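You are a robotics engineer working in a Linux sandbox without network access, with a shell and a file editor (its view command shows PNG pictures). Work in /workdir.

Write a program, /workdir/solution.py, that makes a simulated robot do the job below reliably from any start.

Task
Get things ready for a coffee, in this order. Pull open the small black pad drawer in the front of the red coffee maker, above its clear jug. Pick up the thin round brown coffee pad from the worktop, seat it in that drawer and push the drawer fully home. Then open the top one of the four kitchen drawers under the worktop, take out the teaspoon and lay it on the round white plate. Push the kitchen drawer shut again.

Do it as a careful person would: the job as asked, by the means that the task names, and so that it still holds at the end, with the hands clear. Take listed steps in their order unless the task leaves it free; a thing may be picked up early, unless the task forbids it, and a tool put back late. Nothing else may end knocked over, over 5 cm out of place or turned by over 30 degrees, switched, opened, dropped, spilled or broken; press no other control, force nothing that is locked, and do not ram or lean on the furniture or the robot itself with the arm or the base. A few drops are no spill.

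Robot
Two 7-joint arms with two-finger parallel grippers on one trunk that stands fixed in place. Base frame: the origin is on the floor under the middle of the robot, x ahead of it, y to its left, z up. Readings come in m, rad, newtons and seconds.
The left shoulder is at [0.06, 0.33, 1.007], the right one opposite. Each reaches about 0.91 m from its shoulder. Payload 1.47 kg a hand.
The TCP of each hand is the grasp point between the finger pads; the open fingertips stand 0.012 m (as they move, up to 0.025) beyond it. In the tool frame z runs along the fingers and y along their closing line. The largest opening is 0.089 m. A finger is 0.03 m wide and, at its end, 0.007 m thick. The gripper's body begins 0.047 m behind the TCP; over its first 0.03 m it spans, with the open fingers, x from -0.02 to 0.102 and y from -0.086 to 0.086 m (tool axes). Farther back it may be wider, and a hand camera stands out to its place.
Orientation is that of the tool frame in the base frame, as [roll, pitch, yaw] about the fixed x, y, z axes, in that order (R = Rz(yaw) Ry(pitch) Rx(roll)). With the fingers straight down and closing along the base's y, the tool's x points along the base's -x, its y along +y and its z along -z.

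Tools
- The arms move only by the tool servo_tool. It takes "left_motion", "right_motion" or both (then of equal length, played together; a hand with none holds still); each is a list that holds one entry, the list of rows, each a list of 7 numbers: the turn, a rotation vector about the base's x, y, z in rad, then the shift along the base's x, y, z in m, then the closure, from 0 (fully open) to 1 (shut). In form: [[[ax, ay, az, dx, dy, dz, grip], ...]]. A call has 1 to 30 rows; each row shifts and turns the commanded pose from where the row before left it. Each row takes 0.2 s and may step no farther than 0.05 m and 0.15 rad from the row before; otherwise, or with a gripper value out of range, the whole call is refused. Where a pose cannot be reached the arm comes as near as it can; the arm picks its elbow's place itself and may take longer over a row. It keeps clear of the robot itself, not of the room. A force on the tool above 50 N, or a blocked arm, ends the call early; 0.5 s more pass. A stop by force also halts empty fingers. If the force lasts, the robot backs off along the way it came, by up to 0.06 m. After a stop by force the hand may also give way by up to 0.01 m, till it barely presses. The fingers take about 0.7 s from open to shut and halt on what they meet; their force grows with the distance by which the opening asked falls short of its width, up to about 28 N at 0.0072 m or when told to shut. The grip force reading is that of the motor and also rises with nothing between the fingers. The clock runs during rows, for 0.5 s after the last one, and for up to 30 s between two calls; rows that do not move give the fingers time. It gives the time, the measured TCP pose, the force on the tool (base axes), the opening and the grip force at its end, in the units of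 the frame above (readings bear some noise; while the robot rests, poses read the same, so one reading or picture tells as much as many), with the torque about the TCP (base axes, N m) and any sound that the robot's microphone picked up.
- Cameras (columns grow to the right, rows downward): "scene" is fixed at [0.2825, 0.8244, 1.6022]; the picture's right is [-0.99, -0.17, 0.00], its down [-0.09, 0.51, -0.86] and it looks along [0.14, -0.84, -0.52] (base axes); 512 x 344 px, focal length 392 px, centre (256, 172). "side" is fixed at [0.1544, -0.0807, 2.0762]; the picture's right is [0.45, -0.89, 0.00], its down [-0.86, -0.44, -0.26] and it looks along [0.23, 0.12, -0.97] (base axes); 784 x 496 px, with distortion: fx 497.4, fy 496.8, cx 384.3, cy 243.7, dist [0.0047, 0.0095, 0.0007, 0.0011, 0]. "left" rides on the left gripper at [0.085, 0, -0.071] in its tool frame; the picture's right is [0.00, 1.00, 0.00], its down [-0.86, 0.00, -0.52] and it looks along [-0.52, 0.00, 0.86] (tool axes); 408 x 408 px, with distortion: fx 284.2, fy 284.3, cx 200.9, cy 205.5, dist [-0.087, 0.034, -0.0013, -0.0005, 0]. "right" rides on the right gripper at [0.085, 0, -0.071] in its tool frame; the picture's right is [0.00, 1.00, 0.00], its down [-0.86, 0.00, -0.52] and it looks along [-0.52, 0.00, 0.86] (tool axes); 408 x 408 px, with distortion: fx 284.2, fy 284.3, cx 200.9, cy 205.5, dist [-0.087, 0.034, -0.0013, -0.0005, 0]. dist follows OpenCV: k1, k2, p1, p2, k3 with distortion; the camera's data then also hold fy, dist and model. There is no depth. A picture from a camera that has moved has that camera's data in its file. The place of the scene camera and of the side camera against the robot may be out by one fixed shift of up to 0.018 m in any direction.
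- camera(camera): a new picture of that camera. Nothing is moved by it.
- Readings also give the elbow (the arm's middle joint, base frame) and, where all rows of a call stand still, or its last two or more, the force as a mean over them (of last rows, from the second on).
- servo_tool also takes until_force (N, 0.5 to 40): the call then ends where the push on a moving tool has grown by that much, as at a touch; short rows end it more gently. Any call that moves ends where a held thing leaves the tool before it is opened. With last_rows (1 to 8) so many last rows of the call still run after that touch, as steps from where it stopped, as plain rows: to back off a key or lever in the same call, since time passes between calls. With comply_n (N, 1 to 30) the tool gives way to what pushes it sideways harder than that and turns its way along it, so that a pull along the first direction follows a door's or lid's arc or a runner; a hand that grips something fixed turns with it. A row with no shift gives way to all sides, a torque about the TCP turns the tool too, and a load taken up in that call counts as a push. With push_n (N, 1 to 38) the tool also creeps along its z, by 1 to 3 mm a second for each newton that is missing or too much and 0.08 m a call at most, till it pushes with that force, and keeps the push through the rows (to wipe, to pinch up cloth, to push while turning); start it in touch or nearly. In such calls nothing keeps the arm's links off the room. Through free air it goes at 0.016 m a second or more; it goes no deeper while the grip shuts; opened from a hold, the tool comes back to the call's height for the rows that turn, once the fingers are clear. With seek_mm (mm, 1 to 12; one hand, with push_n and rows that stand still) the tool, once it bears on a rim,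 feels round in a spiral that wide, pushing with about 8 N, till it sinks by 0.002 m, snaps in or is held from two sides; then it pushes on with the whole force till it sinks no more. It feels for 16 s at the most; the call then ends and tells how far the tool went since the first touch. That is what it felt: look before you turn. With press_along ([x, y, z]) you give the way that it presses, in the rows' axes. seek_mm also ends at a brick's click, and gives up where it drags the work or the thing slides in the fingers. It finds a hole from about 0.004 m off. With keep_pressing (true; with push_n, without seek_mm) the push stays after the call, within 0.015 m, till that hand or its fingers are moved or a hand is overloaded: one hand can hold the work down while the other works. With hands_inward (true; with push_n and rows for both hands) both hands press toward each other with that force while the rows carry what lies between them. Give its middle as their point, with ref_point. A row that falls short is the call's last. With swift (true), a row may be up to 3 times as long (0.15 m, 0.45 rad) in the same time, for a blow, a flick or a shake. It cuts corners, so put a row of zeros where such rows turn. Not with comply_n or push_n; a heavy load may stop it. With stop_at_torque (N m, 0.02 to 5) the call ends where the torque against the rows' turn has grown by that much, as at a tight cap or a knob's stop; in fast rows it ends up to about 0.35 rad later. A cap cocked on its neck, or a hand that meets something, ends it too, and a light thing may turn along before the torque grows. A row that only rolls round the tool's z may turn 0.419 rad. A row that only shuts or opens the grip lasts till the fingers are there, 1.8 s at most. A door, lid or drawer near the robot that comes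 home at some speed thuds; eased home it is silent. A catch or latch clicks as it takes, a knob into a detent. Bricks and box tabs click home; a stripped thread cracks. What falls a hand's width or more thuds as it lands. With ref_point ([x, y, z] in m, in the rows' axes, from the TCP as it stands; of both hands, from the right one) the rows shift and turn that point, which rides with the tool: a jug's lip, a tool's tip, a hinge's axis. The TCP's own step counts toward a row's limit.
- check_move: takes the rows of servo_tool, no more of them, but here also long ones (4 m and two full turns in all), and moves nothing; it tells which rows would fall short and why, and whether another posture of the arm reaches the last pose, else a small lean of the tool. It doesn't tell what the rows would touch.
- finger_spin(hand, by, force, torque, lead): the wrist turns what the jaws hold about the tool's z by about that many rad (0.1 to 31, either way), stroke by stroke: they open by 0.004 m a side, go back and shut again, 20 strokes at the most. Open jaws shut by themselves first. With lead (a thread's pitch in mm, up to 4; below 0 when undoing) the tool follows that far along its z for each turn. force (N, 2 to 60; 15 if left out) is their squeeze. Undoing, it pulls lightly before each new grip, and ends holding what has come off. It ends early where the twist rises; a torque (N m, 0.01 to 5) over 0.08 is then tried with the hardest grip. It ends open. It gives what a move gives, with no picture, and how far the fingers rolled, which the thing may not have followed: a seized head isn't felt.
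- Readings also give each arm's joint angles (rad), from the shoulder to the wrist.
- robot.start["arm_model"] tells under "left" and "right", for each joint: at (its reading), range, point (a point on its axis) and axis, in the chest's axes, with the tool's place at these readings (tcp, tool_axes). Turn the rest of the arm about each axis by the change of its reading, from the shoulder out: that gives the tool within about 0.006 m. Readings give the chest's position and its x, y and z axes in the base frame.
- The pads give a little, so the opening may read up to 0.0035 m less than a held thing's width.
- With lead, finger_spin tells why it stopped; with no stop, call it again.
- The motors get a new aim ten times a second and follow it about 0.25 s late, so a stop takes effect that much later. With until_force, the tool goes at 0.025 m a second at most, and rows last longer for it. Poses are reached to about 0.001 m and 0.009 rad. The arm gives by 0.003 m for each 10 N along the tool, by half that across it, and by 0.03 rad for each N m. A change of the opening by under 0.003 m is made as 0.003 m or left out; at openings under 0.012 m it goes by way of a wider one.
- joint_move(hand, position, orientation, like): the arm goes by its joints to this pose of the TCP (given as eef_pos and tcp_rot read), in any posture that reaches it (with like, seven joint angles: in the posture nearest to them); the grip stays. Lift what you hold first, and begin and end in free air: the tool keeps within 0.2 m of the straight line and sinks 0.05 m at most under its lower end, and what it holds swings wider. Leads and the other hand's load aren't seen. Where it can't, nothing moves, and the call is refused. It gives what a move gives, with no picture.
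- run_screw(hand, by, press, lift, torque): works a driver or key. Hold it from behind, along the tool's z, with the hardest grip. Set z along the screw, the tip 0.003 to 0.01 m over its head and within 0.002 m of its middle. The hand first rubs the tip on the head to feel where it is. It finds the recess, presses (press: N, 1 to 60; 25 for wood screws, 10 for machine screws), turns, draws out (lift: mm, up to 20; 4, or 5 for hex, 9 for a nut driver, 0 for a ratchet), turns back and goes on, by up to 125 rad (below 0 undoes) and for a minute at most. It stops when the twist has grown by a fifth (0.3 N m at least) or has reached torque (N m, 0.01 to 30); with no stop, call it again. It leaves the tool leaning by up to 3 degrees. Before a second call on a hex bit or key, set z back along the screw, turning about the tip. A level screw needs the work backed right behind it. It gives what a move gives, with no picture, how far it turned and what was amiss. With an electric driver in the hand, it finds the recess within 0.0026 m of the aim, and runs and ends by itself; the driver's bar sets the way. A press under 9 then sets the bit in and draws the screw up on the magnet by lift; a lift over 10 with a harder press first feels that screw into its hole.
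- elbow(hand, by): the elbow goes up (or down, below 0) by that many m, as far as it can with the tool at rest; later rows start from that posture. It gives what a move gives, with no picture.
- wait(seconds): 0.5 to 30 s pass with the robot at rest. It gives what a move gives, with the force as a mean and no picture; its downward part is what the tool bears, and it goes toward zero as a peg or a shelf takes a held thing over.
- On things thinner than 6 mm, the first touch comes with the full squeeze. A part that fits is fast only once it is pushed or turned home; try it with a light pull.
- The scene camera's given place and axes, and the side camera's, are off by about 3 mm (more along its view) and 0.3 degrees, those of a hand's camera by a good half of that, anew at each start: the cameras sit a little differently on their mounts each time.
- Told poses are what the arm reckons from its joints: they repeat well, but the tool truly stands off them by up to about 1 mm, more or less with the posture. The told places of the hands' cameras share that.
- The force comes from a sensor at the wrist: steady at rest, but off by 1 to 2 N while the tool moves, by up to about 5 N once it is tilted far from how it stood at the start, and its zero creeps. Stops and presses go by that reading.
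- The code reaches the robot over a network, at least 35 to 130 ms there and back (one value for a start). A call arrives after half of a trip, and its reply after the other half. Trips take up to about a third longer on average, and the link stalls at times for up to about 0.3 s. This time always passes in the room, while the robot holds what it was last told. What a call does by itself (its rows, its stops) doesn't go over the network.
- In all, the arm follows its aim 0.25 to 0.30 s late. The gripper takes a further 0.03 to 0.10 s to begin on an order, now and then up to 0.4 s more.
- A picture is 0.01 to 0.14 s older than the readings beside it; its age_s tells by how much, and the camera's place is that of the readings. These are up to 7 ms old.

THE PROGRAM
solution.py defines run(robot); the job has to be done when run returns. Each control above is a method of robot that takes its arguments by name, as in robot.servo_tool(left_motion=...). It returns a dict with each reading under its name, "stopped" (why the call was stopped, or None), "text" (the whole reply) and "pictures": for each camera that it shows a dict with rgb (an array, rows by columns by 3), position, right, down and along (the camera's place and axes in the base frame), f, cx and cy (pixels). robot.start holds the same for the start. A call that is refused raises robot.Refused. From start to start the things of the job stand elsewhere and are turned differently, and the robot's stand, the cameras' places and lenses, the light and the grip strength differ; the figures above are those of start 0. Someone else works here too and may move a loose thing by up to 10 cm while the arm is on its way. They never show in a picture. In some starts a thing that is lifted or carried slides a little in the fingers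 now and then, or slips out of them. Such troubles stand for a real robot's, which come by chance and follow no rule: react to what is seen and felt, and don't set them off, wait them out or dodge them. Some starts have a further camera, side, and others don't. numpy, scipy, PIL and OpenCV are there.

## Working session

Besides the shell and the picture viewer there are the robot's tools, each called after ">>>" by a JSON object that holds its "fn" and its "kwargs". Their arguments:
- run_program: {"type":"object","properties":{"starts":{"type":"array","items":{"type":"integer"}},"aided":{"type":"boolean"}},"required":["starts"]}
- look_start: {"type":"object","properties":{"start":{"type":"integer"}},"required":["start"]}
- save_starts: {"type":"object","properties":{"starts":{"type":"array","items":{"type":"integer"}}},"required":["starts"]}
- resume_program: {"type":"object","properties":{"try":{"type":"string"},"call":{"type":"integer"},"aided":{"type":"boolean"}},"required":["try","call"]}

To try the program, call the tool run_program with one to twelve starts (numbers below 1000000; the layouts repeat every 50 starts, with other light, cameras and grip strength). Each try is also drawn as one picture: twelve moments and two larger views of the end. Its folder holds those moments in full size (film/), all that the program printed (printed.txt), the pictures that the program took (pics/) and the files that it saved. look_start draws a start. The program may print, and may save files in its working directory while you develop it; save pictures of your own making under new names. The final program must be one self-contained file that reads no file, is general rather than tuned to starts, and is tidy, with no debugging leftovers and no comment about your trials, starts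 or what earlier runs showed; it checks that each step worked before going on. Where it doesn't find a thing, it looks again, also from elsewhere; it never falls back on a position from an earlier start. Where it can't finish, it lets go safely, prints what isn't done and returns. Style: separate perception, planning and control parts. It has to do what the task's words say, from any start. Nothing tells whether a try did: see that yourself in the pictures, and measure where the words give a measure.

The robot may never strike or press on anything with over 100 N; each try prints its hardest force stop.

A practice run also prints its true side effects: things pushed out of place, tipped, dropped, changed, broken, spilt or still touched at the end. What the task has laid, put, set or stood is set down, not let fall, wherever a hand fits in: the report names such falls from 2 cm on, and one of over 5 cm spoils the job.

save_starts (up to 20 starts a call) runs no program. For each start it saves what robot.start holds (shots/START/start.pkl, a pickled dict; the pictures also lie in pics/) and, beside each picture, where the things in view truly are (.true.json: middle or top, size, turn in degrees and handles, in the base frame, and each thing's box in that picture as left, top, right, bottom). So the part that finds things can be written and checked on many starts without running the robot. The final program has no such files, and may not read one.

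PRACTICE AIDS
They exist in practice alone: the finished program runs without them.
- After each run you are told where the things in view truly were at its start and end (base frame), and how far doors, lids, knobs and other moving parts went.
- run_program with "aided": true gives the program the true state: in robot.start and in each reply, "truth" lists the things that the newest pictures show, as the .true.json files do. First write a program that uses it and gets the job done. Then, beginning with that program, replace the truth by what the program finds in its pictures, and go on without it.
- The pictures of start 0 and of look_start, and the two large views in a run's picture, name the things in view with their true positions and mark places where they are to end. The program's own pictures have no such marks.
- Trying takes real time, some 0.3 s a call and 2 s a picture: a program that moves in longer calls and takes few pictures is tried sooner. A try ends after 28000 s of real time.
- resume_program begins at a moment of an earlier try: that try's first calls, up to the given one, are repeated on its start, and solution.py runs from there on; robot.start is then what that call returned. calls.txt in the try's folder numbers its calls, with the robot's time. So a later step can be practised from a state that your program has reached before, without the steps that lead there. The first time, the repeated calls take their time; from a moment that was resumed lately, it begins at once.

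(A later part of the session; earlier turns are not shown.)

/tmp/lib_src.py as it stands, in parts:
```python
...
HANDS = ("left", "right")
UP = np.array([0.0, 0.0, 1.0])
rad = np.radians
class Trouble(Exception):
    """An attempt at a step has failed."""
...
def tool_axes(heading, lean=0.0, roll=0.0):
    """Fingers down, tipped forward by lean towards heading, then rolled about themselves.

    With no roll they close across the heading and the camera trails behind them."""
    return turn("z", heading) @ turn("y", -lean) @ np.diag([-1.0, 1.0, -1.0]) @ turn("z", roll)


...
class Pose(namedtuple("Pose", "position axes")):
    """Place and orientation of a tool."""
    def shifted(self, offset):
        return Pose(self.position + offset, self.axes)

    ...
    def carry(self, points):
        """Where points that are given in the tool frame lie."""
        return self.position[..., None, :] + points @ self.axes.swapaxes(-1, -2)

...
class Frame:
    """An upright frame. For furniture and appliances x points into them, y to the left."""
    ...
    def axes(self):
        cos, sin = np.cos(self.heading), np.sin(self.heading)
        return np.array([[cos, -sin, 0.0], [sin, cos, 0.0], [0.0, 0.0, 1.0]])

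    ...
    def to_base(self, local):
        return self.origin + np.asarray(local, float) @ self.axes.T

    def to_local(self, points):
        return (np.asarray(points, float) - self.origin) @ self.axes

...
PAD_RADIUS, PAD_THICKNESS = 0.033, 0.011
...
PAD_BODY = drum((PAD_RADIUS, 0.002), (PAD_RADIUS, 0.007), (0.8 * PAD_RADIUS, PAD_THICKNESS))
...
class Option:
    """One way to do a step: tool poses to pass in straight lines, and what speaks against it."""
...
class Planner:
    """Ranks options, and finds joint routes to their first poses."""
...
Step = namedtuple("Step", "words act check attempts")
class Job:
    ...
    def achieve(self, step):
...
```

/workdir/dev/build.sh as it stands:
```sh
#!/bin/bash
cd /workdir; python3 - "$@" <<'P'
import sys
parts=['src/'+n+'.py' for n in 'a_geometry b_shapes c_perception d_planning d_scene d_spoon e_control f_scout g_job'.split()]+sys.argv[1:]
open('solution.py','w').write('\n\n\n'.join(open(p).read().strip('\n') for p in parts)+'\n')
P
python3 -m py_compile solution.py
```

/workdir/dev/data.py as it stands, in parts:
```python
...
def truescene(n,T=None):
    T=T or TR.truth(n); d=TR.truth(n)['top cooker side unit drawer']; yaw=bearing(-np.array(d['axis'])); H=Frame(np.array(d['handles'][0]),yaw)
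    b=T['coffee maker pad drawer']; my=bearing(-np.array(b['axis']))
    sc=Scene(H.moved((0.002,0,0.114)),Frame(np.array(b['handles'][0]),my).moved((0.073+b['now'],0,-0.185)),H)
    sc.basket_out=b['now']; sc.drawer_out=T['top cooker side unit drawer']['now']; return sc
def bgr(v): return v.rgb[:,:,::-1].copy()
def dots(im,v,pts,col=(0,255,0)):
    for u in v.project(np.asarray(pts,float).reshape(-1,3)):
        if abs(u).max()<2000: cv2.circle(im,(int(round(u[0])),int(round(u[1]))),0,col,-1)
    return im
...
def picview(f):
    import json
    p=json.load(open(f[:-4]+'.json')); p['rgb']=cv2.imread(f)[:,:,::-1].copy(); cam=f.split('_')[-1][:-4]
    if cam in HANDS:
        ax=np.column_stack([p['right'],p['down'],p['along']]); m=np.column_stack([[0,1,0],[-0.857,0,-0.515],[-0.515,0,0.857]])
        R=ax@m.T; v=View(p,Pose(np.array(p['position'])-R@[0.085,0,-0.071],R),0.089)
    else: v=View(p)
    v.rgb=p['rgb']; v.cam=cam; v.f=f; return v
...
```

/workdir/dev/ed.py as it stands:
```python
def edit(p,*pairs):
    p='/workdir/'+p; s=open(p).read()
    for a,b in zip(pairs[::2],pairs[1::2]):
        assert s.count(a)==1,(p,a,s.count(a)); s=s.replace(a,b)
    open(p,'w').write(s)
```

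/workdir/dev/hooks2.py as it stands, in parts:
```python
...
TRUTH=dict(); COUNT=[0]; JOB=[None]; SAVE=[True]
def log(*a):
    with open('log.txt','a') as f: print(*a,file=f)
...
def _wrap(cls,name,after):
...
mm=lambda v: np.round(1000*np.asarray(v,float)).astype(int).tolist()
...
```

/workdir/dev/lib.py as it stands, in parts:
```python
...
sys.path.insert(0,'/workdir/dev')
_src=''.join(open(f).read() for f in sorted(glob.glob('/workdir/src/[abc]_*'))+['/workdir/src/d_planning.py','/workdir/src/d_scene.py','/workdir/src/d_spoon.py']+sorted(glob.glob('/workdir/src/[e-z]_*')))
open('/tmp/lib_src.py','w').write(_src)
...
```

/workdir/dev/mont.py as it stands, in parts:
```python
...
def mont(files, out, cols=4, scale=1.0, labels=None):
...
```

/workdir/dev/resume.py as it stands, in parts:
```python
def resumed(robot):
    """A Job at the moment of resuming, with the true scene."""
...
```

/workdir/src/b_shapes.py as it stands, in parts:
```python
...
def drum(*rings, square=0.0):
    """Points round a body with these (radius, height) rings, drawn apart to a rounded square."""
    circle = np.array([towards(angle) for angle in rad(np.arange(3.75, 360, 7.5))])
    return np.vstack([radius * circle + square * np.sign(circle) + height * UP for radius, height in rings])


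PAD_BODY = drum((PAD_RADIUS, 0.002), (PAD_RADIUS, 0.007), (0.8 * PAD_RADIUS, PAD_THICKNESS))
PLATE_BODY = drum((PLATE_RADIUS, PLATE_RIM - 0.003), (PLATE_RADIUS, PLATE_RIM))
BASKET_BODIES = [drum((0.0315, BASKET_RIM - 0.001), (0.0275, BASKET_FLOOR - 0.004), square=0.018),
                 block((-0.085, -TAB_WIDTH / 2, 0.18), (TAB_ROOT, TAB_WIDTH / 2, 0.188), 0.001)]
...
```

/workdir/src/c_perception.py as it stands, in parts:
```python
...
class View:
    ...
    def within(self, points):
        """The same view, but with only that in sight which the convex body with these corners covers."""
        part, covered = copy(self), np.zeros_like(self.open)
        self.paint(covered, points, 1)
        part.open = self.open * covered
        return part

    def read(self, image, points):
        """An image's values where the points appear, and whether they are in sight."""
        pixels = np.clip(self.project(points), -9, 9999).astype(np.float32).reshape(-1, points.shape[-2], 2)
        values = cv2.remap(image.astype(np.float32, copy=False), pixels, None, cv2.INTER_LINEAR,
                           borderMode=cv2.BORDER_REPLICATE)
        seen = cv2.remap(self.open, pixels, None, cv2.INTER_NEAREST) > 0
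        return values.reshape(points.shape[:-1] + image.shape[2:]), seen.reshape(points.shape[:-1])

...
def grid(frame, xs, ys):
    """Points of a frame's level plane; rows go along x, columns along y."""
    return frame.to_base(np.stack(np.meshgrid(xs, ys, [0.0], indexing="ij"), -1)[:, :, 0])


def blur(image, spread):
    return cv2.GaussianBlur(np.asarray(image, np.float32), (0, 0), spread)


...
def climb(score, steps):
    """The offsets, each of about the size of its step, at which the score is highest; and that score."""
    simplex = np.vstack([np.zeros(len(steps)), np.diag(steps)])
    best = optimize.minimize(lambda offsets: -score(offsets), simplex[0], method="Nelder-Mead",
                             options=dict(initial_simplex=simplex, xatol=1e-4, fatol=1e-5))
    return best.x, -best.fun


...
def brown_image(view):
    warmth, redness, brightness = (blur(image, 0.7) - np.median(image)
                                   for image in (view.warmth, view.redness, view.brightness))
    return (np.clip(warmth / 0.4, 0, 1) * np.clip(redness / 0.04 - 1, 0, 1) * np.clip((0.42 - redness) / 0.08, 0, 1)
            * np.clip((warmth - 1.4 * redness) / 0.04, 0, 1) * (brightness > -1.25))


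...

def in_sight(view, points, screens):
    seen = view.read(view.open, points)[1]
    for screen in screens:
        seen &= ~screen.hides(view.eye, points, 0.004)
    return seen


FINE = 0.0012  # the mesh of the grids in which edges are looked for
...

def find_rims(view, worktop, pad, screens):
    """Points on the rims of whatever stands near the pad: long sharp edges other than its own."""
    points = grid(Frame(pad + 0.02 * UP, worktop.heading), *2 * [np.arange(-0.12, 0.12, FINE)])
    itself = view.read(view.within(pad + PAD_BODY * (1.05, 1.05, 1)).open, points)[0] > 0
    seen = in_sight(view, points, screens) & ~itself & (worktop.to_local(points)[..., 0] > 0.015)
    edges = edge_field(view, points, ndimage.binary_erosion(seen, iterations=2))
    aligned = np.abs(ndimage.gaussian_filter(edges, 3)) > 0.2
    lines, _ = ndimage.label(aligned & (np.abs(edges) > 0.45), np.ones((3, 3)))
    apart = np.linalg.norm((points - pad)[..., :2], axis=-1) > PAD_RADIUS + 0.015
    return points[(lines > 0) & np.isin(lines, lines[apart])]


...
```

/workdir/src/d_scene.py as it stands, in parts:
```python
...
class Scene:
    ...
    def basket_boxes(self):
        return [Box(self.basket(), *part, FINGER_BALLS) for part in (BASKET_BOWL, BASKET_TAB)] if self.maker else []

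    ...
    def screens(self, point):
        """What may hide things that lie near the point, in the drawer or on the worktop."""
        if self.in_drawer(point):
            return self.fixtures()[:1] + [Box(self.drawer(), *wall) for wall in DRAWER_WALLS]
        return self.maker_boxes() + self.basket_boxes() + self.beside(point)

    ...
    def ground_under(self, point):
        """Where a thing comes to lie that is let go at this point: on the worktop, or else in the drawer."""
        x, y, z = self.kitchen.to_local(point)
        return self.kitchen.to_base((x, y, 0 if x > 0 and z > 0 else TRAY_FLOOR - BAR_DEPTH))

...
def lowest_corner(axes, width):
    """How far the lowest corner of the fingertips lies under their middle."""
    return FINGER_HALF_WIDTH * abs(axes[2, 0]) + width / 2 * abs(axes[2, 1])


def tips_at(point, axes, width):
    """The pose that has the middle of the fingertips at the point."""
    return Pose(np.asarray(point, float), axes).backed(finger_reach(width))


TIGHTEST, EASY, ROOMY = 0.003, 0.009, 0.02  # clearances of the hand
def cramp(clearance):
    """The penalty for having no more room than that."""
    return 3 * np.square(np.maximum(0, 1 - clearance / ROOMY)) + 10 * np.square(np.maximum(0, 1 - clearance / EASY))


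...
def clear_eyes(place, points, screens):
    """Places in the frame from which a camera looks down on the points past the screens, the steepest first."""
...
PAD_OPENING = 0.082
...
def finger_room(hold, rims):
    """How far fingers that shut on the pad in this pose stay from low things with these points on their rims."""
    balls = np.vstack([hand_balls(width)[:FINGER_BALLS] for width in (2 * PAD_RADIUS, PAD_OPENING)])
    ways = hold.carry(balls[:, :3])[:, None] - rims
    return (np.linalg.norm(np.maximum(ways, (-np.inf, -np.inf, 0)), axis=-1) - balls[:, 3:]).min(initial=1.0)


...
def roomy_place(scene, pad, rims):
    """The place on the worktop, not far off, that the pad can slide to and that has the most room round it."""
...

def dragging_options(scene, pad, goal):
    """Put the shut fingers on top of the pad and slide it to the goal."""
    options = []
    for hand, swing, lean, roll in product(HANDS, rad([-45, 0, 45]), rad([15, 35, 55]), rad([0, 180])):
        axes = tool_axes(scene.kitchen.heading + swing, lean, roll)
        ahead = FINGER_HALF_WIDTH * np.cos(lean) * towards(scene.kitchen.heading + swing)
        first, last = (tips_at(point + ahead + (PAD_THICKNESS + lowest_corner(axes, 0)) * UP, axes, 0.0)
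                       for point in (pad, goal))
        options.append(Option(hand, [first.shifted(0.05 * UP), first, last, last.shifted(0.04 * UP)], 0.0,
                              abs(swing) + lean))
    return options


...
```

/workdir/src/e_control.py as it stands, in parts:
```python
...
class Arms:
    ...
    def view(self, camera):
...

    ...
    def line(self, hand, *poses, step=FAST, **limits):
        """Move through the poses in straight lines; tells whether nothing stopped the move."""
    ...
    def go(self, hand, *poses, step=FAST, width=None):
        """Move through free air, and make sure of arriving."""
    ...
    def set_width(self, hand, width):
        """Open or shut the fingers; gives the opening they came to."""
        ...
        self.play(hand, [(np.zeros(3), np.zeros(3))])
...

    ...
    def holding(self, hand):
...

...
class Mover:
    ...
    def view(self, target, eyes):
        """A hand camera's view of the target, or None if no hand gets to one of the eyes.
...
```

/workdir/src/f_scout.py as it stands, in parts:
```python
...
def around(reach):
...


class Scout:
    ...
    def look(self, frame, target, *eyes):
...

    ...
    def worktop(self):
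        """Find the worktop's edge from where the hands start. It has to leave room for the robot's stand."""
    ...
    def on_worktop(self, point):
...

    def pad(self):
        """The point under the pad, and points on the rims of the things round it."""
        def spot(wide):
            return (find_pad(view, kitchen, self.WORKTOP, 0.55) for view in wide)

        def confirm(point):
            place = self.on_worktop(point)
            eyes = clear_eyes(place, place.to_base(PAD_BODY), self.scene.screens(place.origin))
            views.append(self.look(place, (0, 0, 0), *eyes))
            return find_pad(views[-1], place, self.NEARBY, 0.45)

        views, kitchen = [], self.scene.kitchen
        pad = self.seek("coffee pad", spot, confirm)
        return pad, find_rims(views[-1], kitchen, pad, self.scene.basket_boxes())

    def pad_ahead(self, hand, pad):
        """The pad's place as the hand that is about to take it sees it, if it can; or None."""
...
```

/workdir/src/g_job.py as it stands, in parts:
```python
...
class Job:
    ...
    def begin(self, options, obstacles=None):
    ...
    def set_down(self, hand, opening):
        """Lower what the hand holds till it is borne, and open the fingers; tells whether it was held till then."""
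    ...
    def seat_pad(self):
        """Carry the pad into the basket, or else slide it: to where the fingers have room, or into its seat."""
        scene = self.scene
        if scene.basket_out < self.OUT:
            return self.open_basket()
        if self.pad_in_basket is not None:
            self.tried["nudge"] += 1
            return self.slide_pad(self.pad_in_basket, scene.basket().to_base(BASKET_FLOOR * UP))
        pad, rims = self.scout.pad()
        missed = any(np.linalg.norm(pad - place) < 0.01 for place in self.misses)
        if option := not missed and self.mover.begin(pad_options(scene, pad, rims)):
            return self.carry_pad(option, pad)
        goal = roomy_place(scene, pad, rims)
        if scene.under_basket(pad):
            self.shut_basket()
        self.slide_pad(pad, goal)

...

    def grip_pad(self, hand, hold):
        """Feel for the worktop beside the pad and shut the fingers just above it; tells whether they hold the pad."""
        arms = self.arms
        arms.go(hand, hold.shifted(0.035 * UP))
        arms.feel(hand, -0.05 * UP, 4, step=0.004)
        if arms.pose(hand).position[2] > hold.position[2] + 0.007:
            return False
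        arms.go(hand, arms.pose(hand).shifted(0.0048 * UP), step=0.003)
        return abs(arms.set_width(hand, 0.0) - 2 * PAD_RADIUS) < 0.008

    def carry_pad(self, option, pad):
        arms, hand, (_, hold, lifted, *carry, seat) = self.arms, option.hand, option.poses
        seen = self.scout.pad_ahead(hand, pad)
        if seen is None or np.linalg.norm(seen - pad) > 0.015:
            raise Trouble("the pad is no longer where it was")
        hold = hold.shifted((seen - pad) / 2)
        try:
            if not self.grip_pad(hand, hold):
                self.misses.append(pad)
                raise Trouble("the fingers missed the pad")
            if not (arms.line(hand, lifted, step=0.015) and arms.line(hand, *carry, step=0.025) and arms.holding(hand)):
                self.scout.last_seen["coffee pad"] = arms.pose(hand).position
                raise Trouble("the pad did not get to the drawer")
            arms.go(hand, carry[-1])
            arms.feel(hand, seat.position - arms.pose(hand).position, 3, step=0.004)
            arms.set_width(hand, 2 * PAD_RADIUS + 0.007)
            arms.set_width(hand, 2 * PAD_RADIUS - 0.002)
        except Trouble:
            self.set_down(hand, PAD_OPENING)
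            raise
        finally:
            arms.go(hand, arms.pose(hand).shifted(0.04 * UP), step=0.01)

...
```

>>> {"fn": "run_program", "kwargs": {"starts": [47], "aided": true}}

```text
start 47: the program ran to its end; ended at 414 s after 226 calls; force stops 0; side effects: none; picture: runs/046_start47/film.png
truly, at the start (base frame, m): coffee maker pad drawer middle [0.814, -0.05, 1.09], slid to -0.0 (shut 0.0, open 0.115); coffee pad middle [0.663, 0.071, 0.915], turned 163.0 degrees; coffee basket top [0.825, -0.05, 1.083], turned -90.0 degrees; top cooker side unit drawer middle [0.775, 0.143, 0.778], slid to 0.0 (shut 0.0, open 0.475); plate 2h top [0.628, -0.312, 0.915], turned 87.0 degrees
truly, at the end (base frame, m): coffee maker pad drawer middle [0.813, -0.05, 1.09], slid to 0.0 (shut 0.0, open 0.115); coffee pad middle [0.825, -0.051, 1.089], turned 139.0 degrees; top cooker side unit drawer middle [0.775, 0.143, 0.778], slid to 0.0 (shut 0.0, open 0.475); teaspoon middle [0.622, -0.31, 0.926], turned -20.0 degrees; plate 2h top [0.628, -0.312, 0.915], turned 87.0 degrees
truly, parts that move: coffee maker pad drawer slides from 0 (shut) to 115 (open) mm: -0 at the start, -0 to 109 on the way, 0 at the end; top cooker side unit drawer slides from 0 (shut) to 475 (open) mm: 0 at the start, 0 to 395.7 on the way, 0 at the end; toaster lever slides from 0 (shut) to 76 (open) mm: -0 at the start, -0 to -0 on the way, -0 at the end; toaster browning dial turns from 0 (shut) to 250 (open) degrees: 100 at the start, 100 to 100 on the way, 100 at the end; coffee maker switch turns from -10 (shut) to 10 (open) degrees: -10 at the start, -10 to -10 on the way, -10 at the end; coffee maker socket switch turns from -10 (shut) to 10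 (open) degrees: 10 at the start, 10 to 10 on the way, 10 at the end; second cooker side unit drawer slides from 0 (shut) to 475 (open) mm: 0 at the start, 0 to 0 on the way, 0 at the end; third cooker side unit drawer slides from 0 (shut) to 475 (open) mm: 0 at the start, 0 to 0 on the way, 0 at the end
undone []
```

```bash
cd /workdir; python - <<'E'
import sys; sys.path.insert(0,'dev')
from ed import edit
edit('src/c_perception.py',
'''def in_sight(view, points, screens):''',
'''def find_fallen_pad(views, worktop, spans):
    """The pose of the middle of a pad that may lean or lie on something, from views of different sides; or None."""
    images = [brown_image(view) * view.open for view in views]
    points = grid(worktop, *(np.arange(*span, 0.004) for span in spans)).reshape(-1, 3)
    points = points + np.arange(0.005, 0.045, 0.005)[:, None, None] * UP
    brown = np.prod([view.read(blur(image, 15), points)[0] for view, image in zip(views, images)], axis=0)
    middle = points[np.unravel_index(brown.argmax(), brown.shape)]

    def pose(offsets):
        return Pose(middle + offsets[:3], Rotation.from_rotvec(np.append(offsets[3:], 0) / PAD_RADIUS).as_matrix())

    def covered(offsets):
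        body = pose(offsets).carry(PAD_BODY - PAD_THICKNESS / 2 * UP)
        return [image[view.within(body).open > 0] - 0.4 for view, image in zip(views, images)]

    def score(offsets):
        return sum(map(np.sum, covered(offsets)))

    tilts = [np.append(np.zeros(3), tilt) for tilt in product(PAD_RADIUS * rad(np.arange(-90, 91, 15)), repeat=2)
             if np.hypot(*tilt) <= PAD_RADIUS * np.pi / 2]
    fits = [(start, *climb(lambda offsets: score(start + offsets), np.full(5, 0.004)))
            for start in sorted(tilts, key=score)[-4:]]
    start, offsets, _ = max(fits, key=lambda fit: fit[2])
    borne_out = all(len(values) > 400 and values.mean() > 0.25 for values in covered(start + offsets))
    return pose(start + offsets) if borne_out else None


def in_sight(view, points, screens):''')
E
cat > dev/lean.py <<'E'
from data import *
sc=truescene(44)
P=lambda k: picview(f'/workdir/runs/043_start44/pics/{k:03d}_left.png')
ims=[]
for a,b in((54,61),(84,109),(103,90),(131,135)):
    vs=[P(a),P(b)]; t=time.time()
    p=find_fallen_pad(vs,Frame(np.array([0.58,0.16,0.91]),0.0),around(0.12))
    print(a,b,time.time()-t,p and (p.position.round(4),np.degrees(np.arccos(p.axes[2,2])).round(),p.axes[:,2].round(2)), np.linalg.norm(vs[0].eye-vs[1].eye))
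    for v in vs: ims.append(dots(bgr(v),v,p.carry(PAD_BODY-0.0055*UP)) if p else bgr(v))
mont(ims,'/workdir/view/a.png',4)
E
python dev/lean.py
```

```text
54 61 0.36935973167419434 (array([0.5733, 0.1281, 0.9139]), np.float64(3.0), array([0.02, 0.06, 1.  ])) 0.1614654761860876
84 109 0.4366011619567871 (array([0.5715, 0.1797, 0.9282]), np.float64(40.0), array([-0.03, -0.64,  0.77])) 0.17038209999879686
103 90 0.42062950134277344 (array([0.5717, 0.1786, 0.9282]), np.float64(40.0), array([-0.03, -0.64,  0.77])) 0.16866063559704736
131 135 0.33185315132141113 (array([0.5773, 0.1807, 0.9402]), np.float64(92.0), array([ 0.01, -1.  , -0.04])) 0.058308318445998784
```

View /workdir/view/a.png

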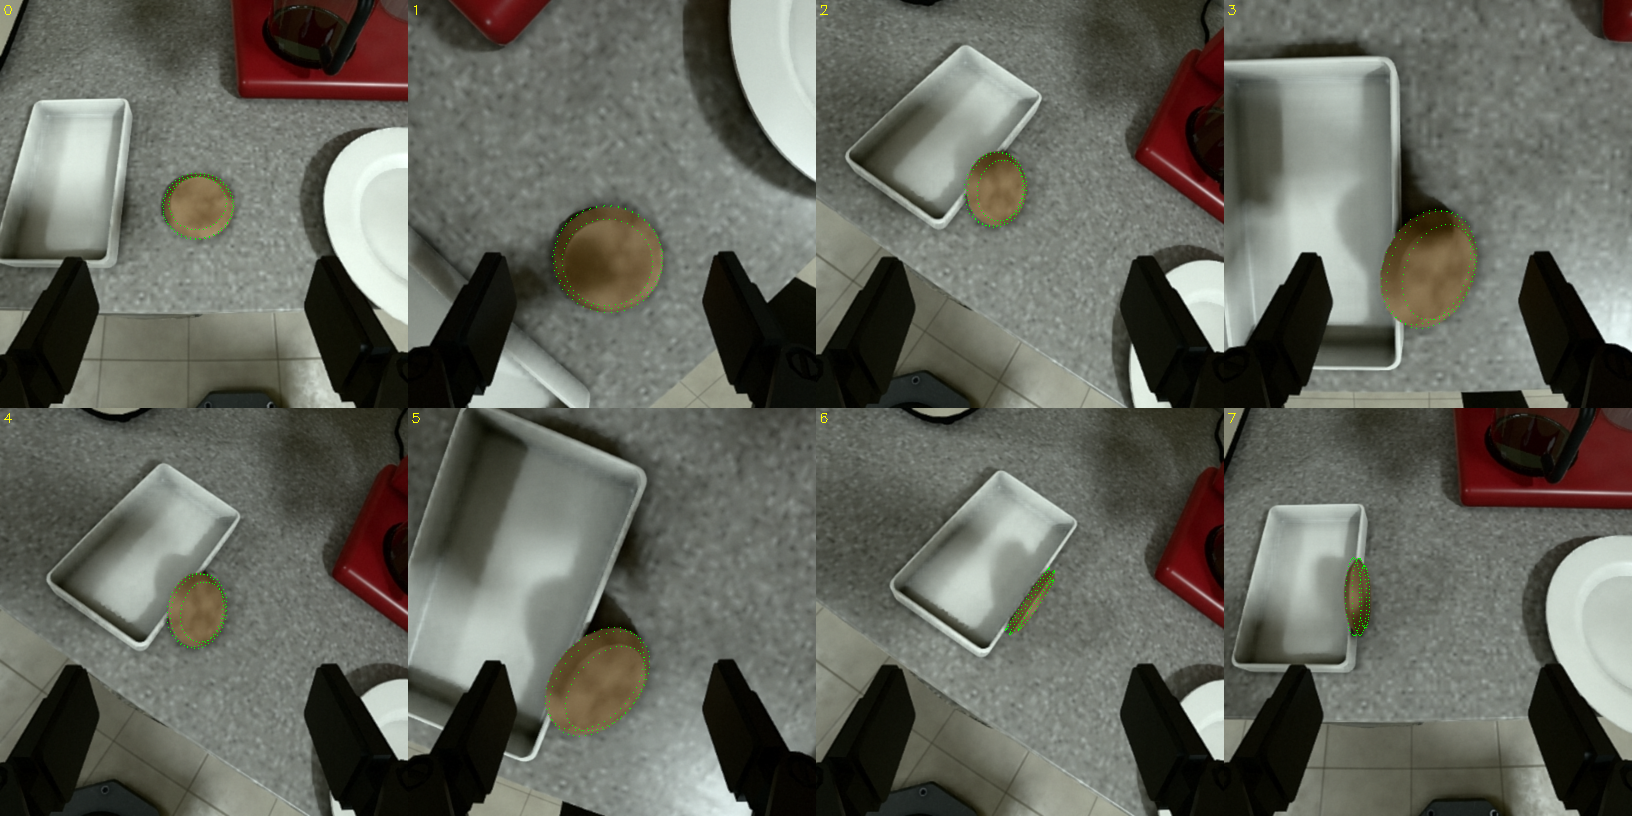

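```bash
cd /workdir; python - <<'E'
import sys; sys.path.insert(0,'dev')
from ed import edit
edit('src/b_shapes.py',
'''PAD_BODY = drum((PAD_RADIUS, 0.002), (PAD_RADIUS, 0.007), (0.8 * PAD_RADIUS, PAD_THICKNESS))
''',
'''PAD_BODY = drum((PAD_RADIUS, 0.002), (PAD_RADIUS, 0.007), (0.8 * PAD_RADIUS, PAD_THICKNESS))
CENTRED_PAD = PAD_BODY - PAD_THICKNESS / 2 * UP
''')
edit('src/c_perception.py',
'''        body = pose(offsets).carry(PAD_BODY - PAD_THICKNESS / 2 * UP)
''','''        body = pose(offsets).carry(CENTRED_PAD)
''',
'''def find_rims(view, worktop, pad, screens):
    """Points on the rims of whatever stands near the pad: long sharp edges other than its own."""
    points = grid(Frame(pad + 0.02 * UP, worktop.heading), *2 * [np.arange(-0.12, 0.12, FINE)])
    itself = view.read(view.within(pad + PAD_BODY * (1.05, 1.05, 1)).open, points)[0] > 0
''',
'''def find_rims(view, worktop, body, screens):
    """Points on the rims of whatever stands near the pad with this body: long sharp edges other than its own."""
    pad = body.mean(0)
    points = grid(Frame(pad + 0.013 * UP, worktop.heading), *2 * [np.arange(-0.12, 0.12, FINE)])
    itself = view.read(view.within(pad + 1.05 * (body - pad)).open, points)[0] > 0
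''')
edit('src/f_scout.py',
'''        return pad, find_rims(views[-1], kitchen, pad, self.scene.basket_boxes())
''',
'''        return pad, find_rims(views[-1], kitchen, pad + PAD_BODY, self.scene.basket_boxes())

    def propped_pad(self):
        """The pad's pose and the rims round it if it leans or lies on something near where it was; else None."""
        place = self.on_worktop(self.last_seen["coffee pad"])
        eyes = clear_eyes(place, place.to_base(PAD_BODY), self.scene.screens(place.origin))
        with suppress(Trouble):
            first = self.look(place, (0, 0, 0), *eyes)
            others = [eye for eye in eyes if np.linalg.norm(place.to_base(eye) - first.eye) > 0.1]
            pad = find_fallen_pad([first, self.look(place, (0, 0, 0), *others)], place, self.NEARBY)
            if pad and place.to_local(pad.carry(CENTRED_PAD))[:, 2].max() > PAD_THICKNESS + 0.009:
                return pad, find_rims(first, self.scene.kitchen, pad.carry(CENTRED_PAD), self.scene.basket_boxes())
        return None
''')
edit('src/d_scene.py',
'''def dragging_options(scene, pad, goal):''',
'''def righting_options(pad, rims, goal):
    """Take a pad in this pose by the ends of its level diameter, and lay it down at the goal, as flat as may be."""
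    options, lowest = [], pad.carry(CENTRED_PAD)[:, 2].min()
    for heading, lean, aside in product(rad(np.arange(0, 360, 10)), rad([0, 20, 35]), (-0.009, 0, 0.009)):
        axes = tool_axes(heading, lean)
        tips, normal = pad.position + axes @ (aside, 0, 0.005), pad.axes[:, 2] @ axes
        if abs(normal[1]) > 0.1 or tips[2] - lowest_corner(axes, 0) < lowest - 0.001:
            continue
        slant = np.clip(-np.arctan(normal[0] / normal[2]), rad(-45), rad(45))
        for hand, roll in product(HANDS, rad([0, 180])):
            hold = tips_at(tips, tool_axes(heading, lean, roll), 2 * PAD_RADIUS)
            laid = tips_at(goal + 0.01 * UP, tool_axes(heading, slant, roll), 2 * PAD_RADIUS)
            lifted = hold.shifted(0.045 * UP)
            options.append(Option(hand, [lifted, hold, lifted, laid.shifted(0.06 * UP), laid], PAD_OPENING,
                                  5 * abs(normal[1]) + abs(slant) + cramp(finger_room(hold, rims))))
    return options


def dragging_options(scene, pad, goal):''')
edit('src/g_job.py',
'''        """Carry the pad into the basket, or else slide it: to where the fingers have room, or into its seat."""
''','''        """Carry the pad into the basket; or else lay it flat, slide it to where the fingers have room, or nudge it."""
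''',
'''        pad, rims = self.scout.pad()
''','''        if propped := self.tried["carry"] and self.scout.propped_pad():
            return self.right_pad(*propped)
        pad, rims = self.scout.pad()
''',
'''    def grip_pad(self, hand, hold):''',
'''    def right_pad(self, pad, rims):
        goal = roomy_place(self.scene, self.scene.ground_under(pad.position), rims)
        option = self.begin(righting_options(pad, rims, goal))
        arms, hand, (_, hold, *carry, _) = self.arms, option.hand, option.poses
        try:
            if not arms.line(hand, hold, step=0.004, until_force=3):
                arms.go(hand, arms.pose(hand).shifted(0.003 * UP))
            arms.set_width(hand, 0.0)
            if not (arms.holding(hand) and arms.line(hand, *carry, step=0.015)):
                raise Trouble("the pad did not come free")
            self.scout.last_seen["coffee pad"] = goal
        finally:
            self.set_down(hand, PAD_OPENING)
            arms.go(hand, arms.pose(hand).shifted(0.04 * UP), step=0.01)

    def grip_pad(self, hand, hold):''',
'''        seen = self.scout.pad_ahead(hand, pad)
''','''        self.tried["carry"] += 1
        seen = self.scout.pad_ahead(hand, pad)
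''')
E
cat >> dev/hooks2.py <<'E'
def _propped(self,r):
    t=TRUTH['coffee pad']; log('  PROPPED',r and (mm(r[0].position-t['centre']),round(np.degrees(np.arccos(r[0].axes[2,2])))),'true',mm(self.scene.kitchen.to_local(t['centre'])),'tilt',t['tilt'])
_wrap(Scout,'propped_pad',_propped)
E
cat > dev/t3.py <<'E'
from data import *
sc=truescene(44); sc.basket_out=0.112; sc.handle=None
P=lambda k: picview(f'/workdir/runs/043_start44/pics/{k:03d}_left.png')
st=TR.start(44); pl=Planner(st)
ims=[]
for a,b in((84,109),(131,135)):
    vs=[P(a),P(b)]
    p=find_fallen_pad(vs,Frame(np.array([0.58,0.16,0.91]),0.0),around(0.12))
    rims=find_rims(vs[0],sc.kitchen,p.carry(CENTRED_PAD),sc.basket_boxes())
    goal=roomy_place(sc,sc.ground_under(p.position),rims)
    o=righting_options(p,rims,goal); print(len(o),goal)
    for x in sorted(o,key=lambda x:x.penalty)[:24:4]:
        h,l=x.poses[1],x.poses[-1]
        n=l.axes@h.axes.T@p.axes[:,2]
        print(round(x.penalty,2),h.axes[:,2].round(2),l.axes[:,2].round(2),'normal after',n.round(2),'room',round(1000*finger_room(h,rims)),(1000*(p.position-h.position)@h.axes).round())
    im=dots(bgr(vs[0]),vs[0],rims); dots(im,vs[0],goal+PAD_BODY,(255,0,0)); ims.append(im)
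mont(ims,'/workdir/view/a.png',2)
E
python dev/t3.py
```

```text
144 [0.56148425 0.11966199 0.91      ]
8.68 [ 0.    0.57 -0.82] [ 0.    0.08 -1.  ] normal after [-0.03 -0.16  0.99] room 2 [-9.  0. 14.]
9.21 [ 0.    0.34 -0.94] [ 0.    0.34 -0.94] normal after [-0.03 -0.63  0.77] room 2 [-9.  0. 14.]
9.23 [ 0.  0. -1.] [ 0.    0.64 -0.77] normal after [-0.03 -0.98  0.18] room 2 [-9.  0. 14.]
9.23 [ 0.  0. -1.] [ 0.    0.64 -0.77] normal after [-0.03 -0.98  0.18] room 2 [ 9. -0. 14.]
17.97 [ 0.1   0.56 -0.82] [ 0.01  0.08 -1.  ] normal after [ 0.05 -0.17  0.98] room -2 [-9.  0. 14.]
20.0 [-0.   -0.34 -0.94] [ 0.    0.71 -0.71] normal after [-0.03 -0.97 -0.25] room -2 [ 9. -0. 14.]
72 [0.56734325 0.11074048 0.91      ]
21.72 [ 0.    0.57 -0.82] [ 0.    0.71 -0.71] normal after [ 0.01 -0.98 -0.21] room -3 [ 9.  0. 14.]
26.02 [-0.   -0.34 -0.94] [-0.   -0.71 -0.71] normal after [ 0.01 -0.92  0.39] room -4 [-0.  0. 14.]
27.34 [ 0.    0.34 -0.94] [ 0.    0.71 -0.71] normal after [ 0.01 -0.89 -0.46] room -4 [ 9. -0. 14.]
27.95 [ 0.    0.57 -0.82] [ 0.    0.71 -0.71] normal after [ 0.01 -0.98 -0.21] room -5 [-9.  0. 14.]
27.96 [ 0.    0.34 -0.94] [ 0.    0.71 -0.71] normal after [ 0.01 -0.89 -0.46] room -5 [-9.  0. 14.]
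30.2 [ 0.    0.57 -0.82] [ 0.    0.71 -0.71] normal after [ 0.01 -0.98 -0.21] room -5 [-0.  0. 14.]
```

View /workdir/view/a.png

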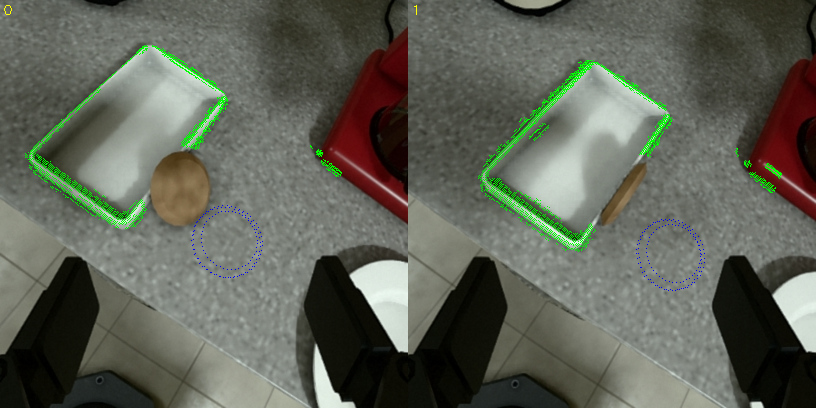

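```bash
cd /workdir; python - <<'E'
import sys; sys.path.insert(0,'dev')
from ed import edit
edit('src/d_scene.py',
'''        slant = np.clip(-np.arctan(normal[0] / normal[2]), rad(-45), rad(45))
''','''        slant = np.arctan(normal[0] / normal[2])
''',
'''            laid = tips_at(goal + 0.01 * UP, tool_axes(heading, slant, roll), 2 * PAD_RADIUS)
''','''            laid = tips_at(goal + 0.01 * UP, tool_axes(heading, np.clip(slant, -0.8, 0.8), roll), 2 * PAD_RADIUS)
''',
'''5 * abs(normal[1]) + abs(slant) + cramp(finger_room(hold, rims))))''',
'''5 * abs(normal[1]) + 2 * abs(slant) - 300 * min(finger_room(hold, rims), EASY)))''')
E
python dev/t3.py; cat dev/resume.py; dev/build.sh dev/hooks2.py
```

```text
144 [0.56148425 0.11966199 0.91      ]
-0.27 [ 0.    0.57 -0.82] [-0.   -0.08 -1.  ] normal after [-0.03  0.    1.  ] room 2 [-9.  0. 14.]
0.29 [ 0.    0.34 -0.94] [-0.   -0.34 -0.94] normal after [-0.03  0.    1.  ] room 2 [-9.  0. 14.]
0.94 [ 0.  0. -1.] [-0.   -0.64 -0.77] normal after [-0.03  0.    1.  ] room 2 [-9.  0. 14.]
0.94 [ 0.  0. -1.] [-0.   -0.64 -0.77] normal after [-0.03  0.    1.  ] room 2 [ 9. -0. 14.]
1.04 [ 0.1   0.56 -0.82] [-0.01 -0.08 -1.  ] normal after [ 0.08 -0.01  1.  ] room -2 [-9.  0. 14.]
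1.68 [ 0.    0.57 -0.82] [-0.   -0.08 -1.  ] normal after [-0.03  0.    1.  ] room -4 [ 9.  0. 14.]
72 [0.56734325 0.11074048 0.91      ]
2.89 [ 0.    0.57 -0.82] [-0.   -0.72 -0.7 ] normal after [ 0.01 -0.2   0.98] room -3 [ 9.  0. 14.]
3.42 [ 0.    0.57 -0.82] [-0.   -0.72 -0.7 ] normal after [ 0.01 -0.2   0.98] room -5 [-9.  0. 14.]
3.46 [-0.   -0.57 -0.82] [ 0.    0.72 -0.7 ] normal after [ 0.01 -0.12 -0.99] room -5 [-0.  0. 14.]
3.6 [ 0.    0.57 -0.82] [-0.   -0.72 -0.7 ] normal after [ 0.01 -0.2   0.98] room -5 [-0.  0. 14.]
3.64 [-0.   -0.34 -0.94] [ 0.    0.72 -0.7 ] normal after [ 0.01 -0.38 -0.93] room -4 [-0.  0. 14.]
3.9 [ 0.    0.34 -0.94] [-0.   -0.72 -0.7 ] normal after [ 0.01 -0.44  0.9 ] room -4 [ 9. -0. 14.]
def resumed(robot):
    """A Job at the moment of resuming, with the true scene."""
    import os; sys.path.insert(0,'/workdir/dev'); import truth as TR
    n=int(os.getcwd().split('start')[1].split('_')[0]); now=dict(robot.start); st=TR.start(n); T0[0]=time.process_time()
    TRUTH.clear(); TRUTH.update(TR.truth(n)); d=TRUTH['top cooker side unit drawer']; yaw=bearing(-np.array(d['axis'])); H=Frame(np.array(d['handles'][0]),yaw)
    robot.start=st; job=Job(robot); job.arms.readings=now; sc=job.scene
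    job.arms.closure={h:float(np.clip(1-job.arms.width(h)/FULL_OPENING,0,1)) for h in HANDS}
    sc.kitchen=H.moved((0.002,0,0.114)); sc.handle=H; sc.maker=Frame(np.array(TRUTH['coffee maker pad drawer']['handles'][0]),yaw).moved((0.073,0,-0.185))
    for c in ('scene',)+HANDS: job.arms.view(c)
    sc.drawer_out=TRUTH['top cooker side unit drawer']['now']; sc.basket_out=TRUTH['coffee maker pad drawer']['now']
    return job
```

>>> {"fn": "run_program", "kwargs": {"starts": [44], "aided": true}}

```text
start 44: the program ran to its end; ended at 466 s after 264 calls; force stops 0; side effects: none; picture: runs/047_start44/film.png
truly, at the start (base frame, m): coffee maker pad drawer middle [0.764, 0.0, 1.09], slid to -0.0 (shut 0.0, open 0.115); coffee pad middle [0.574, 0.128, 0.915], turned 36.0 degrees; coffee basket top [0.775, 0.0, 1.083], turned -90.0 degrees; top cooker side unit drawer middle [0.725, 0.193, 0.778], slid to 0.0 (shut 0.0, open 0.475); plate 2h top [0.554, -0.083, 0.915], turned 92.0 degrees; tongs middle [0.545, -0.625, 0.925], turned 95.0 degrees
truly, at the end (base frame, m): coffee maker pad drawer middle [0.764, -0.001, 1.09], slid to 0.0 (shut 0.0, open 0.115); coffee pad middle [0.775, 0.001, 1.089], turned 129.0 degrees; top cooker side unit drawer middle [0.725, 0.193, 0.778], slid to 0.0001 (shut 0.0, open 0.475); teaspoon middle [0.552, -0.073, 0.926], turned -141.0 degrees; plate 2h top [0.554, -0.083, 0.915], turned 92.0 degrees
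truly, parts that move: coffee maker pad drawer slides from 0 (shut) to 115 (open) mm: -0 at the start, -0 to 109.8 on the way, 0 at the end; top cooker side unit drawer slides from 0 (shut) to 475 (open) mm: 0 at the start, 0 to 349.1 on the way, 0.1 at the end; egg boiler switch turns from -10 (shut) to 10 (open) degrees: -10 at the start, -10 to -10 on the way, -10 at the end; coffee maker switch turns from -10 (shut) to 10 (open) degrees: -10 at the start, -10 to -10 on the way, -10 at the end; toaster browning dial turns from 0 (shut) to 250 (open) degrees: 100 at the start, 100 to 100 on the way, 100 at the end; toaster lever slides from 0 (shut) to 76 (open) mm: -0 at the start, -0 to -0 on the way, -0 at the end; coffee maker socket switch turns from -10 (shut) to 10 (open) degrees: 10 at the start, 10 to 10 on the way, 10 at the end; second cooker side unit drawer slides from 0 (shut) to 475 (open) mm: 0 at the start, 0 to 0 on the way, 0 at the end
Trying to seat the coffee pad in its drawer: the pad is no longer where it was.
undone []
```

```bash
cd /workdir; sed -n '/STEP seat/,/STEP push the pad/p' runs/047_start44/log.txt | cut -c1-170
```

```text
STEP seat the coffee pad in its drawer 1 t 55.4
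   view 08_pad.pkl left
  PAD err [-1, -1, -5] at [92, 269, 0]
     set_width l t 72.2 p [575, 125, 980] F [-0.4, -0.3, 0.8] w 0.0819 
  PLAN left pad 0.89
   view 09_padahead.pkl left
  PADAHEAD err [0, 1, -5]
     set_width l t 78.9 p [558, 0, 1184] F [-3.1, 0.5, 2.3] w 0.0887 
   view 10_basket.pkl left
  MAKER err [-2, -1, 0] -0.1 out 108 true 110 pad None truepad [-113, 60, -168] 0
CHECK False
STEP seat the coffee pad in its drawer 2 t 79.6
   view 11_proppedpad.pkl left
   view 12_proppedpad.pkl left
  PROPPED None true [71, 202, 5] tilt 0
   view 13_pad.pkl left
  PAD err [1, 0, -5] at [72, 202, 0]
     set_width l t 102.5 p [553, 61, 980] F [-0.4, -0.4, -0.6] w 0.0819 
  PLAN left pad 1.68
   view 14_padahead.pkl left
  PADAHEAD err [0, 0, -5]
     feel l t 107.2 p [553, 62, 931] F [-0.5, -0.3, 0.2] w 0.0819 FELT
     set_width l t 109.9 p [552, 63, 935] F [-0.3, -0.6, -0.8] w 0.0653 
     carry_pad l t 111.2 p [553, 61, 980] F [-0.4, -0.6, -0.5] w 0.0653 
     carry_pad l t 117.2 p [663, 0, 1156] F [-2.0, 0.7, 2.1] w 0.0653 
     feel l t 120.4 p [664, 1, 1123] F [-1.2, 0.3, 1.8] w 0.0653 
     set_width l t 121.5 p [664, 1, 1122] F [-1.2, 0.4, 1.8] w 0.0731 
     set_width l t 122.4 p [664, 1, 1122] F [-1.2, 0.3, 1.8] w 0.0639 
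     set_width l t 126.9 p [558, 0, 1184] F [-3.1, 0.4, 2.1] w 0.0887 
   view 15_basket.pkl left
  MAKER err [-2, -1, 0] -0.1 out 109 true 110 pad [2, 1, 173] truepad [0, 2, 6] 0
CHECK True
STEP push the pad drawer home 1 t 127.7
```

```bash
cd /workdir; cat > dev/resume_pad.py <<'E'
def run(robot):
    job=resumed(robot); job.scene.handle=None; job.tried['carry']=1; job.scout.last_seen['coffee pad']=np.array([0.57,0.17,0.91]); job.scout.last_seen['coffee maker']=job.scene.maker
    print(job.achieve(Step("seat", job.seat_pad, job.pad_is_seated, 9)))
E
dev/build.sh dev/hooks2.py dev/resume.py dev/resume_pad.py
```

```text
(no output)
```

>>> {"fn": "resume_program", "kwargs": {"try": "043_start44", "call": 65, "aided": true}}

```text
start 44: the program ran to its end; ended at 190 s after 70 calls; force stops 0; side effects: none; picture: runs/048_start44/film.png
truly, at the start (base frame, m): coffee maker pad drawer middle [0.764, 0.0, 1.09], slid to -0.0 (shut 0.0, open 0.115); coffee pad middle [0.574, 0.128, 0.915], turned 36.0 degrees; coffee basket top [0.775, 0.0, 1.083], turned -90.0 degrees; top cooker side unit drawer middle [0.725, 0.193, 0.778], slid to 0.0 (shut 0.0, open 0.475); plate 2h top [0.554, -0.083, 0.915], turned 92.0 degrees; tongs middle [0.545, -0.625, 0.925], turned 95.0 degrees
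truly, at the end (base frame, m): coffee maker pad drawer middle [0.654, 0.0, 1.09], slid to 0.1099 (shut 0.0, open 0.115); coffee pad middle [0.661, 0.003, 1.089], turned -147.0 degrees; coffee basket top [0.665, 0.0, 1.083], turned -90.0 degrees; top cooker side unit drawer middle [0.725, 0.193, 0.778], slid to 0.0 (shut 0.0, open 0.475); plate 2h top [0.554, -0.083, 0.915], turned 92.0 degrees; plate middle [0.554, -0.083, 0.921], turned 92.0 degrees; coffee jug middle [0.754, 0.0, 0.992], turned -90.0 degrees; coffee maker middle [0.805, -0.057, 1.035], turned -90.0 degrees; coffee maker switch middle [0.725, -0.14, 0.943], turned to -10.0 degrees (shut -10.0, open 10.0); coffee maker tank middle [0.835, -0.138, 1.01], turned -90.0 degrees; coffee pad dish middle [0.6, 0.25, 0.922], turned -90.0 degrees
truly, parts that move: coffee maker pad drawer slides from 0 (shut) to 115 (open) mm: -0 at the start, -0 to 109.9 on the way, 109.9 at the end; top cooker side unit drawer slides from 0 (shut) to 475 (open) mm: 0 at the start, 0 to 0 on the way, 0 at the end; egg boiler switch turns from -10 (shut) to 10 (open) degrees: -10 at the start, -10 to -10 on the way, -10 at the end; coffee maker switch turns from -10 (shut) to 10 (open) degrees: -10 at the start, -10 to -10 on the way, -10 at the end; toaster browning dial turns from 0 (shut) to 250 (open) degrees: 100 at the start, 100 to 100 on the way, 100 at the end; toaster lever slides from 0 (shut) to 76 (open) mm: -0 at the start, -0 to -0 on the way, -0 at the end; coffee maker socket switch turns from -10 (shut) to 10 (open) degrees: 10 at the start, 10 to 10 on the way, 10 at the end; second cooker side unit drawer slides from 0 (shut) to 475 (open) mm: 0 at the start, 0 to 0 on the way, 0 at the end
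True
```

>>> {"fn": "resume_program", "kwargs": {"try": "043_start44", "call": 99, "aided": true}}

```text
start 44: the program ran to its end; ended at 230 s after 70 calls; force stops 0; side effects: none; picture: runs/049_start44/film.png
truly, at the start (base frame, m): coffee maker pad drawer middle [0.764, 0.0, 1.09], slid to -0.0 (shut 0.0, open 0.115); coffee pad middle [0.574, 0.128, 0.915], turned 36.0 degrees; coffee basket top [0.775, 0.0, 1.083], turned -90.0 degrees; top cooker side unit drawer middle [0.725, 0.193, 0.778], slid to 0.0 (shut 0.0, open 0.475); plate 2h top [0.554, -0.083, 0.915], turned 92.0 degrees; tongs middle [0.545, -0.625, 0.925], turned 95.0 degrees
truly, at the end (base frame, m): coffee maker pad drawer middle [0.654, 0.0, 1.09], slid to 0.1099 (shut 0.0, open 0.115); coffee pad middle [0.662, 0.0, 1.089], turned -127.0 degrees; coffee basket top [0.665, 0.0, 1.083], turned -90.0 degrees; top cooker side unit drawer middle [0.725, 0.193, 0.778], slid to 0.0 (shut 0.0, open 0.475); plate 2h top [0.554, -0.083, 0.915], turned 92.0 degrees; plate middle [0.554, -0.083, 0.921], turned 92.0 degrees; coffee jug middle [0.754, 0.0, 0.992], turned -90.0 degrees; coffee maker middle [0.805, -0.057, 1.035], turned -90.0 degrees; coffee maker switch middle [0.725, -0.14, 0.943], turned to -10.0 degrees (shut -10.0, open 10.0); coffee maker tank middle [0.835, -0.138, 1.01], turned -90.0 degrees; coffee pad dish middle [0.604, 0.237, 0.922], turned -90.0 degrees
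truly, parts that move: coffee maker pad drawer slides from 0 (shut) to 115 (open) mm: -0 at the start, -0 to 109.9 on the way, 109.9 at the end; top cooker side unit drawer slides from 0 (shut) to 475 (open) mm: 0 at the start, 0 to 0 on the way, 0 at the end; coffee maker switch turns from -10 (shut) to 10 (open) degrees: -10 at the start, -10 to -10 on the way, -10 at the end; toaster browning dial turns from 0 (shut) to 250 (open) degrees: 100 at the start, 100 to 100 on the way, 100 at the end; toaster cancel button slides from 0 (shut) to 2 (open) mm: -0 at the start, -0 to -0 on the way, -0 at the end; toaster lever slides from 0 (shut) to 76 (open) mm: -0 at the start, -0 to -0 on the way, -0 at the end; second cooker side unit drawer slides from 0 (shut) to 475 (open) mm: 0 at the start, 0 to 0 on the way, 0 at the end; coffee maker socket switch turns from -10 (shut) to 10 (open) degrees: 10 at the start, 10 to 10 on the way, 10 at the end
True
```

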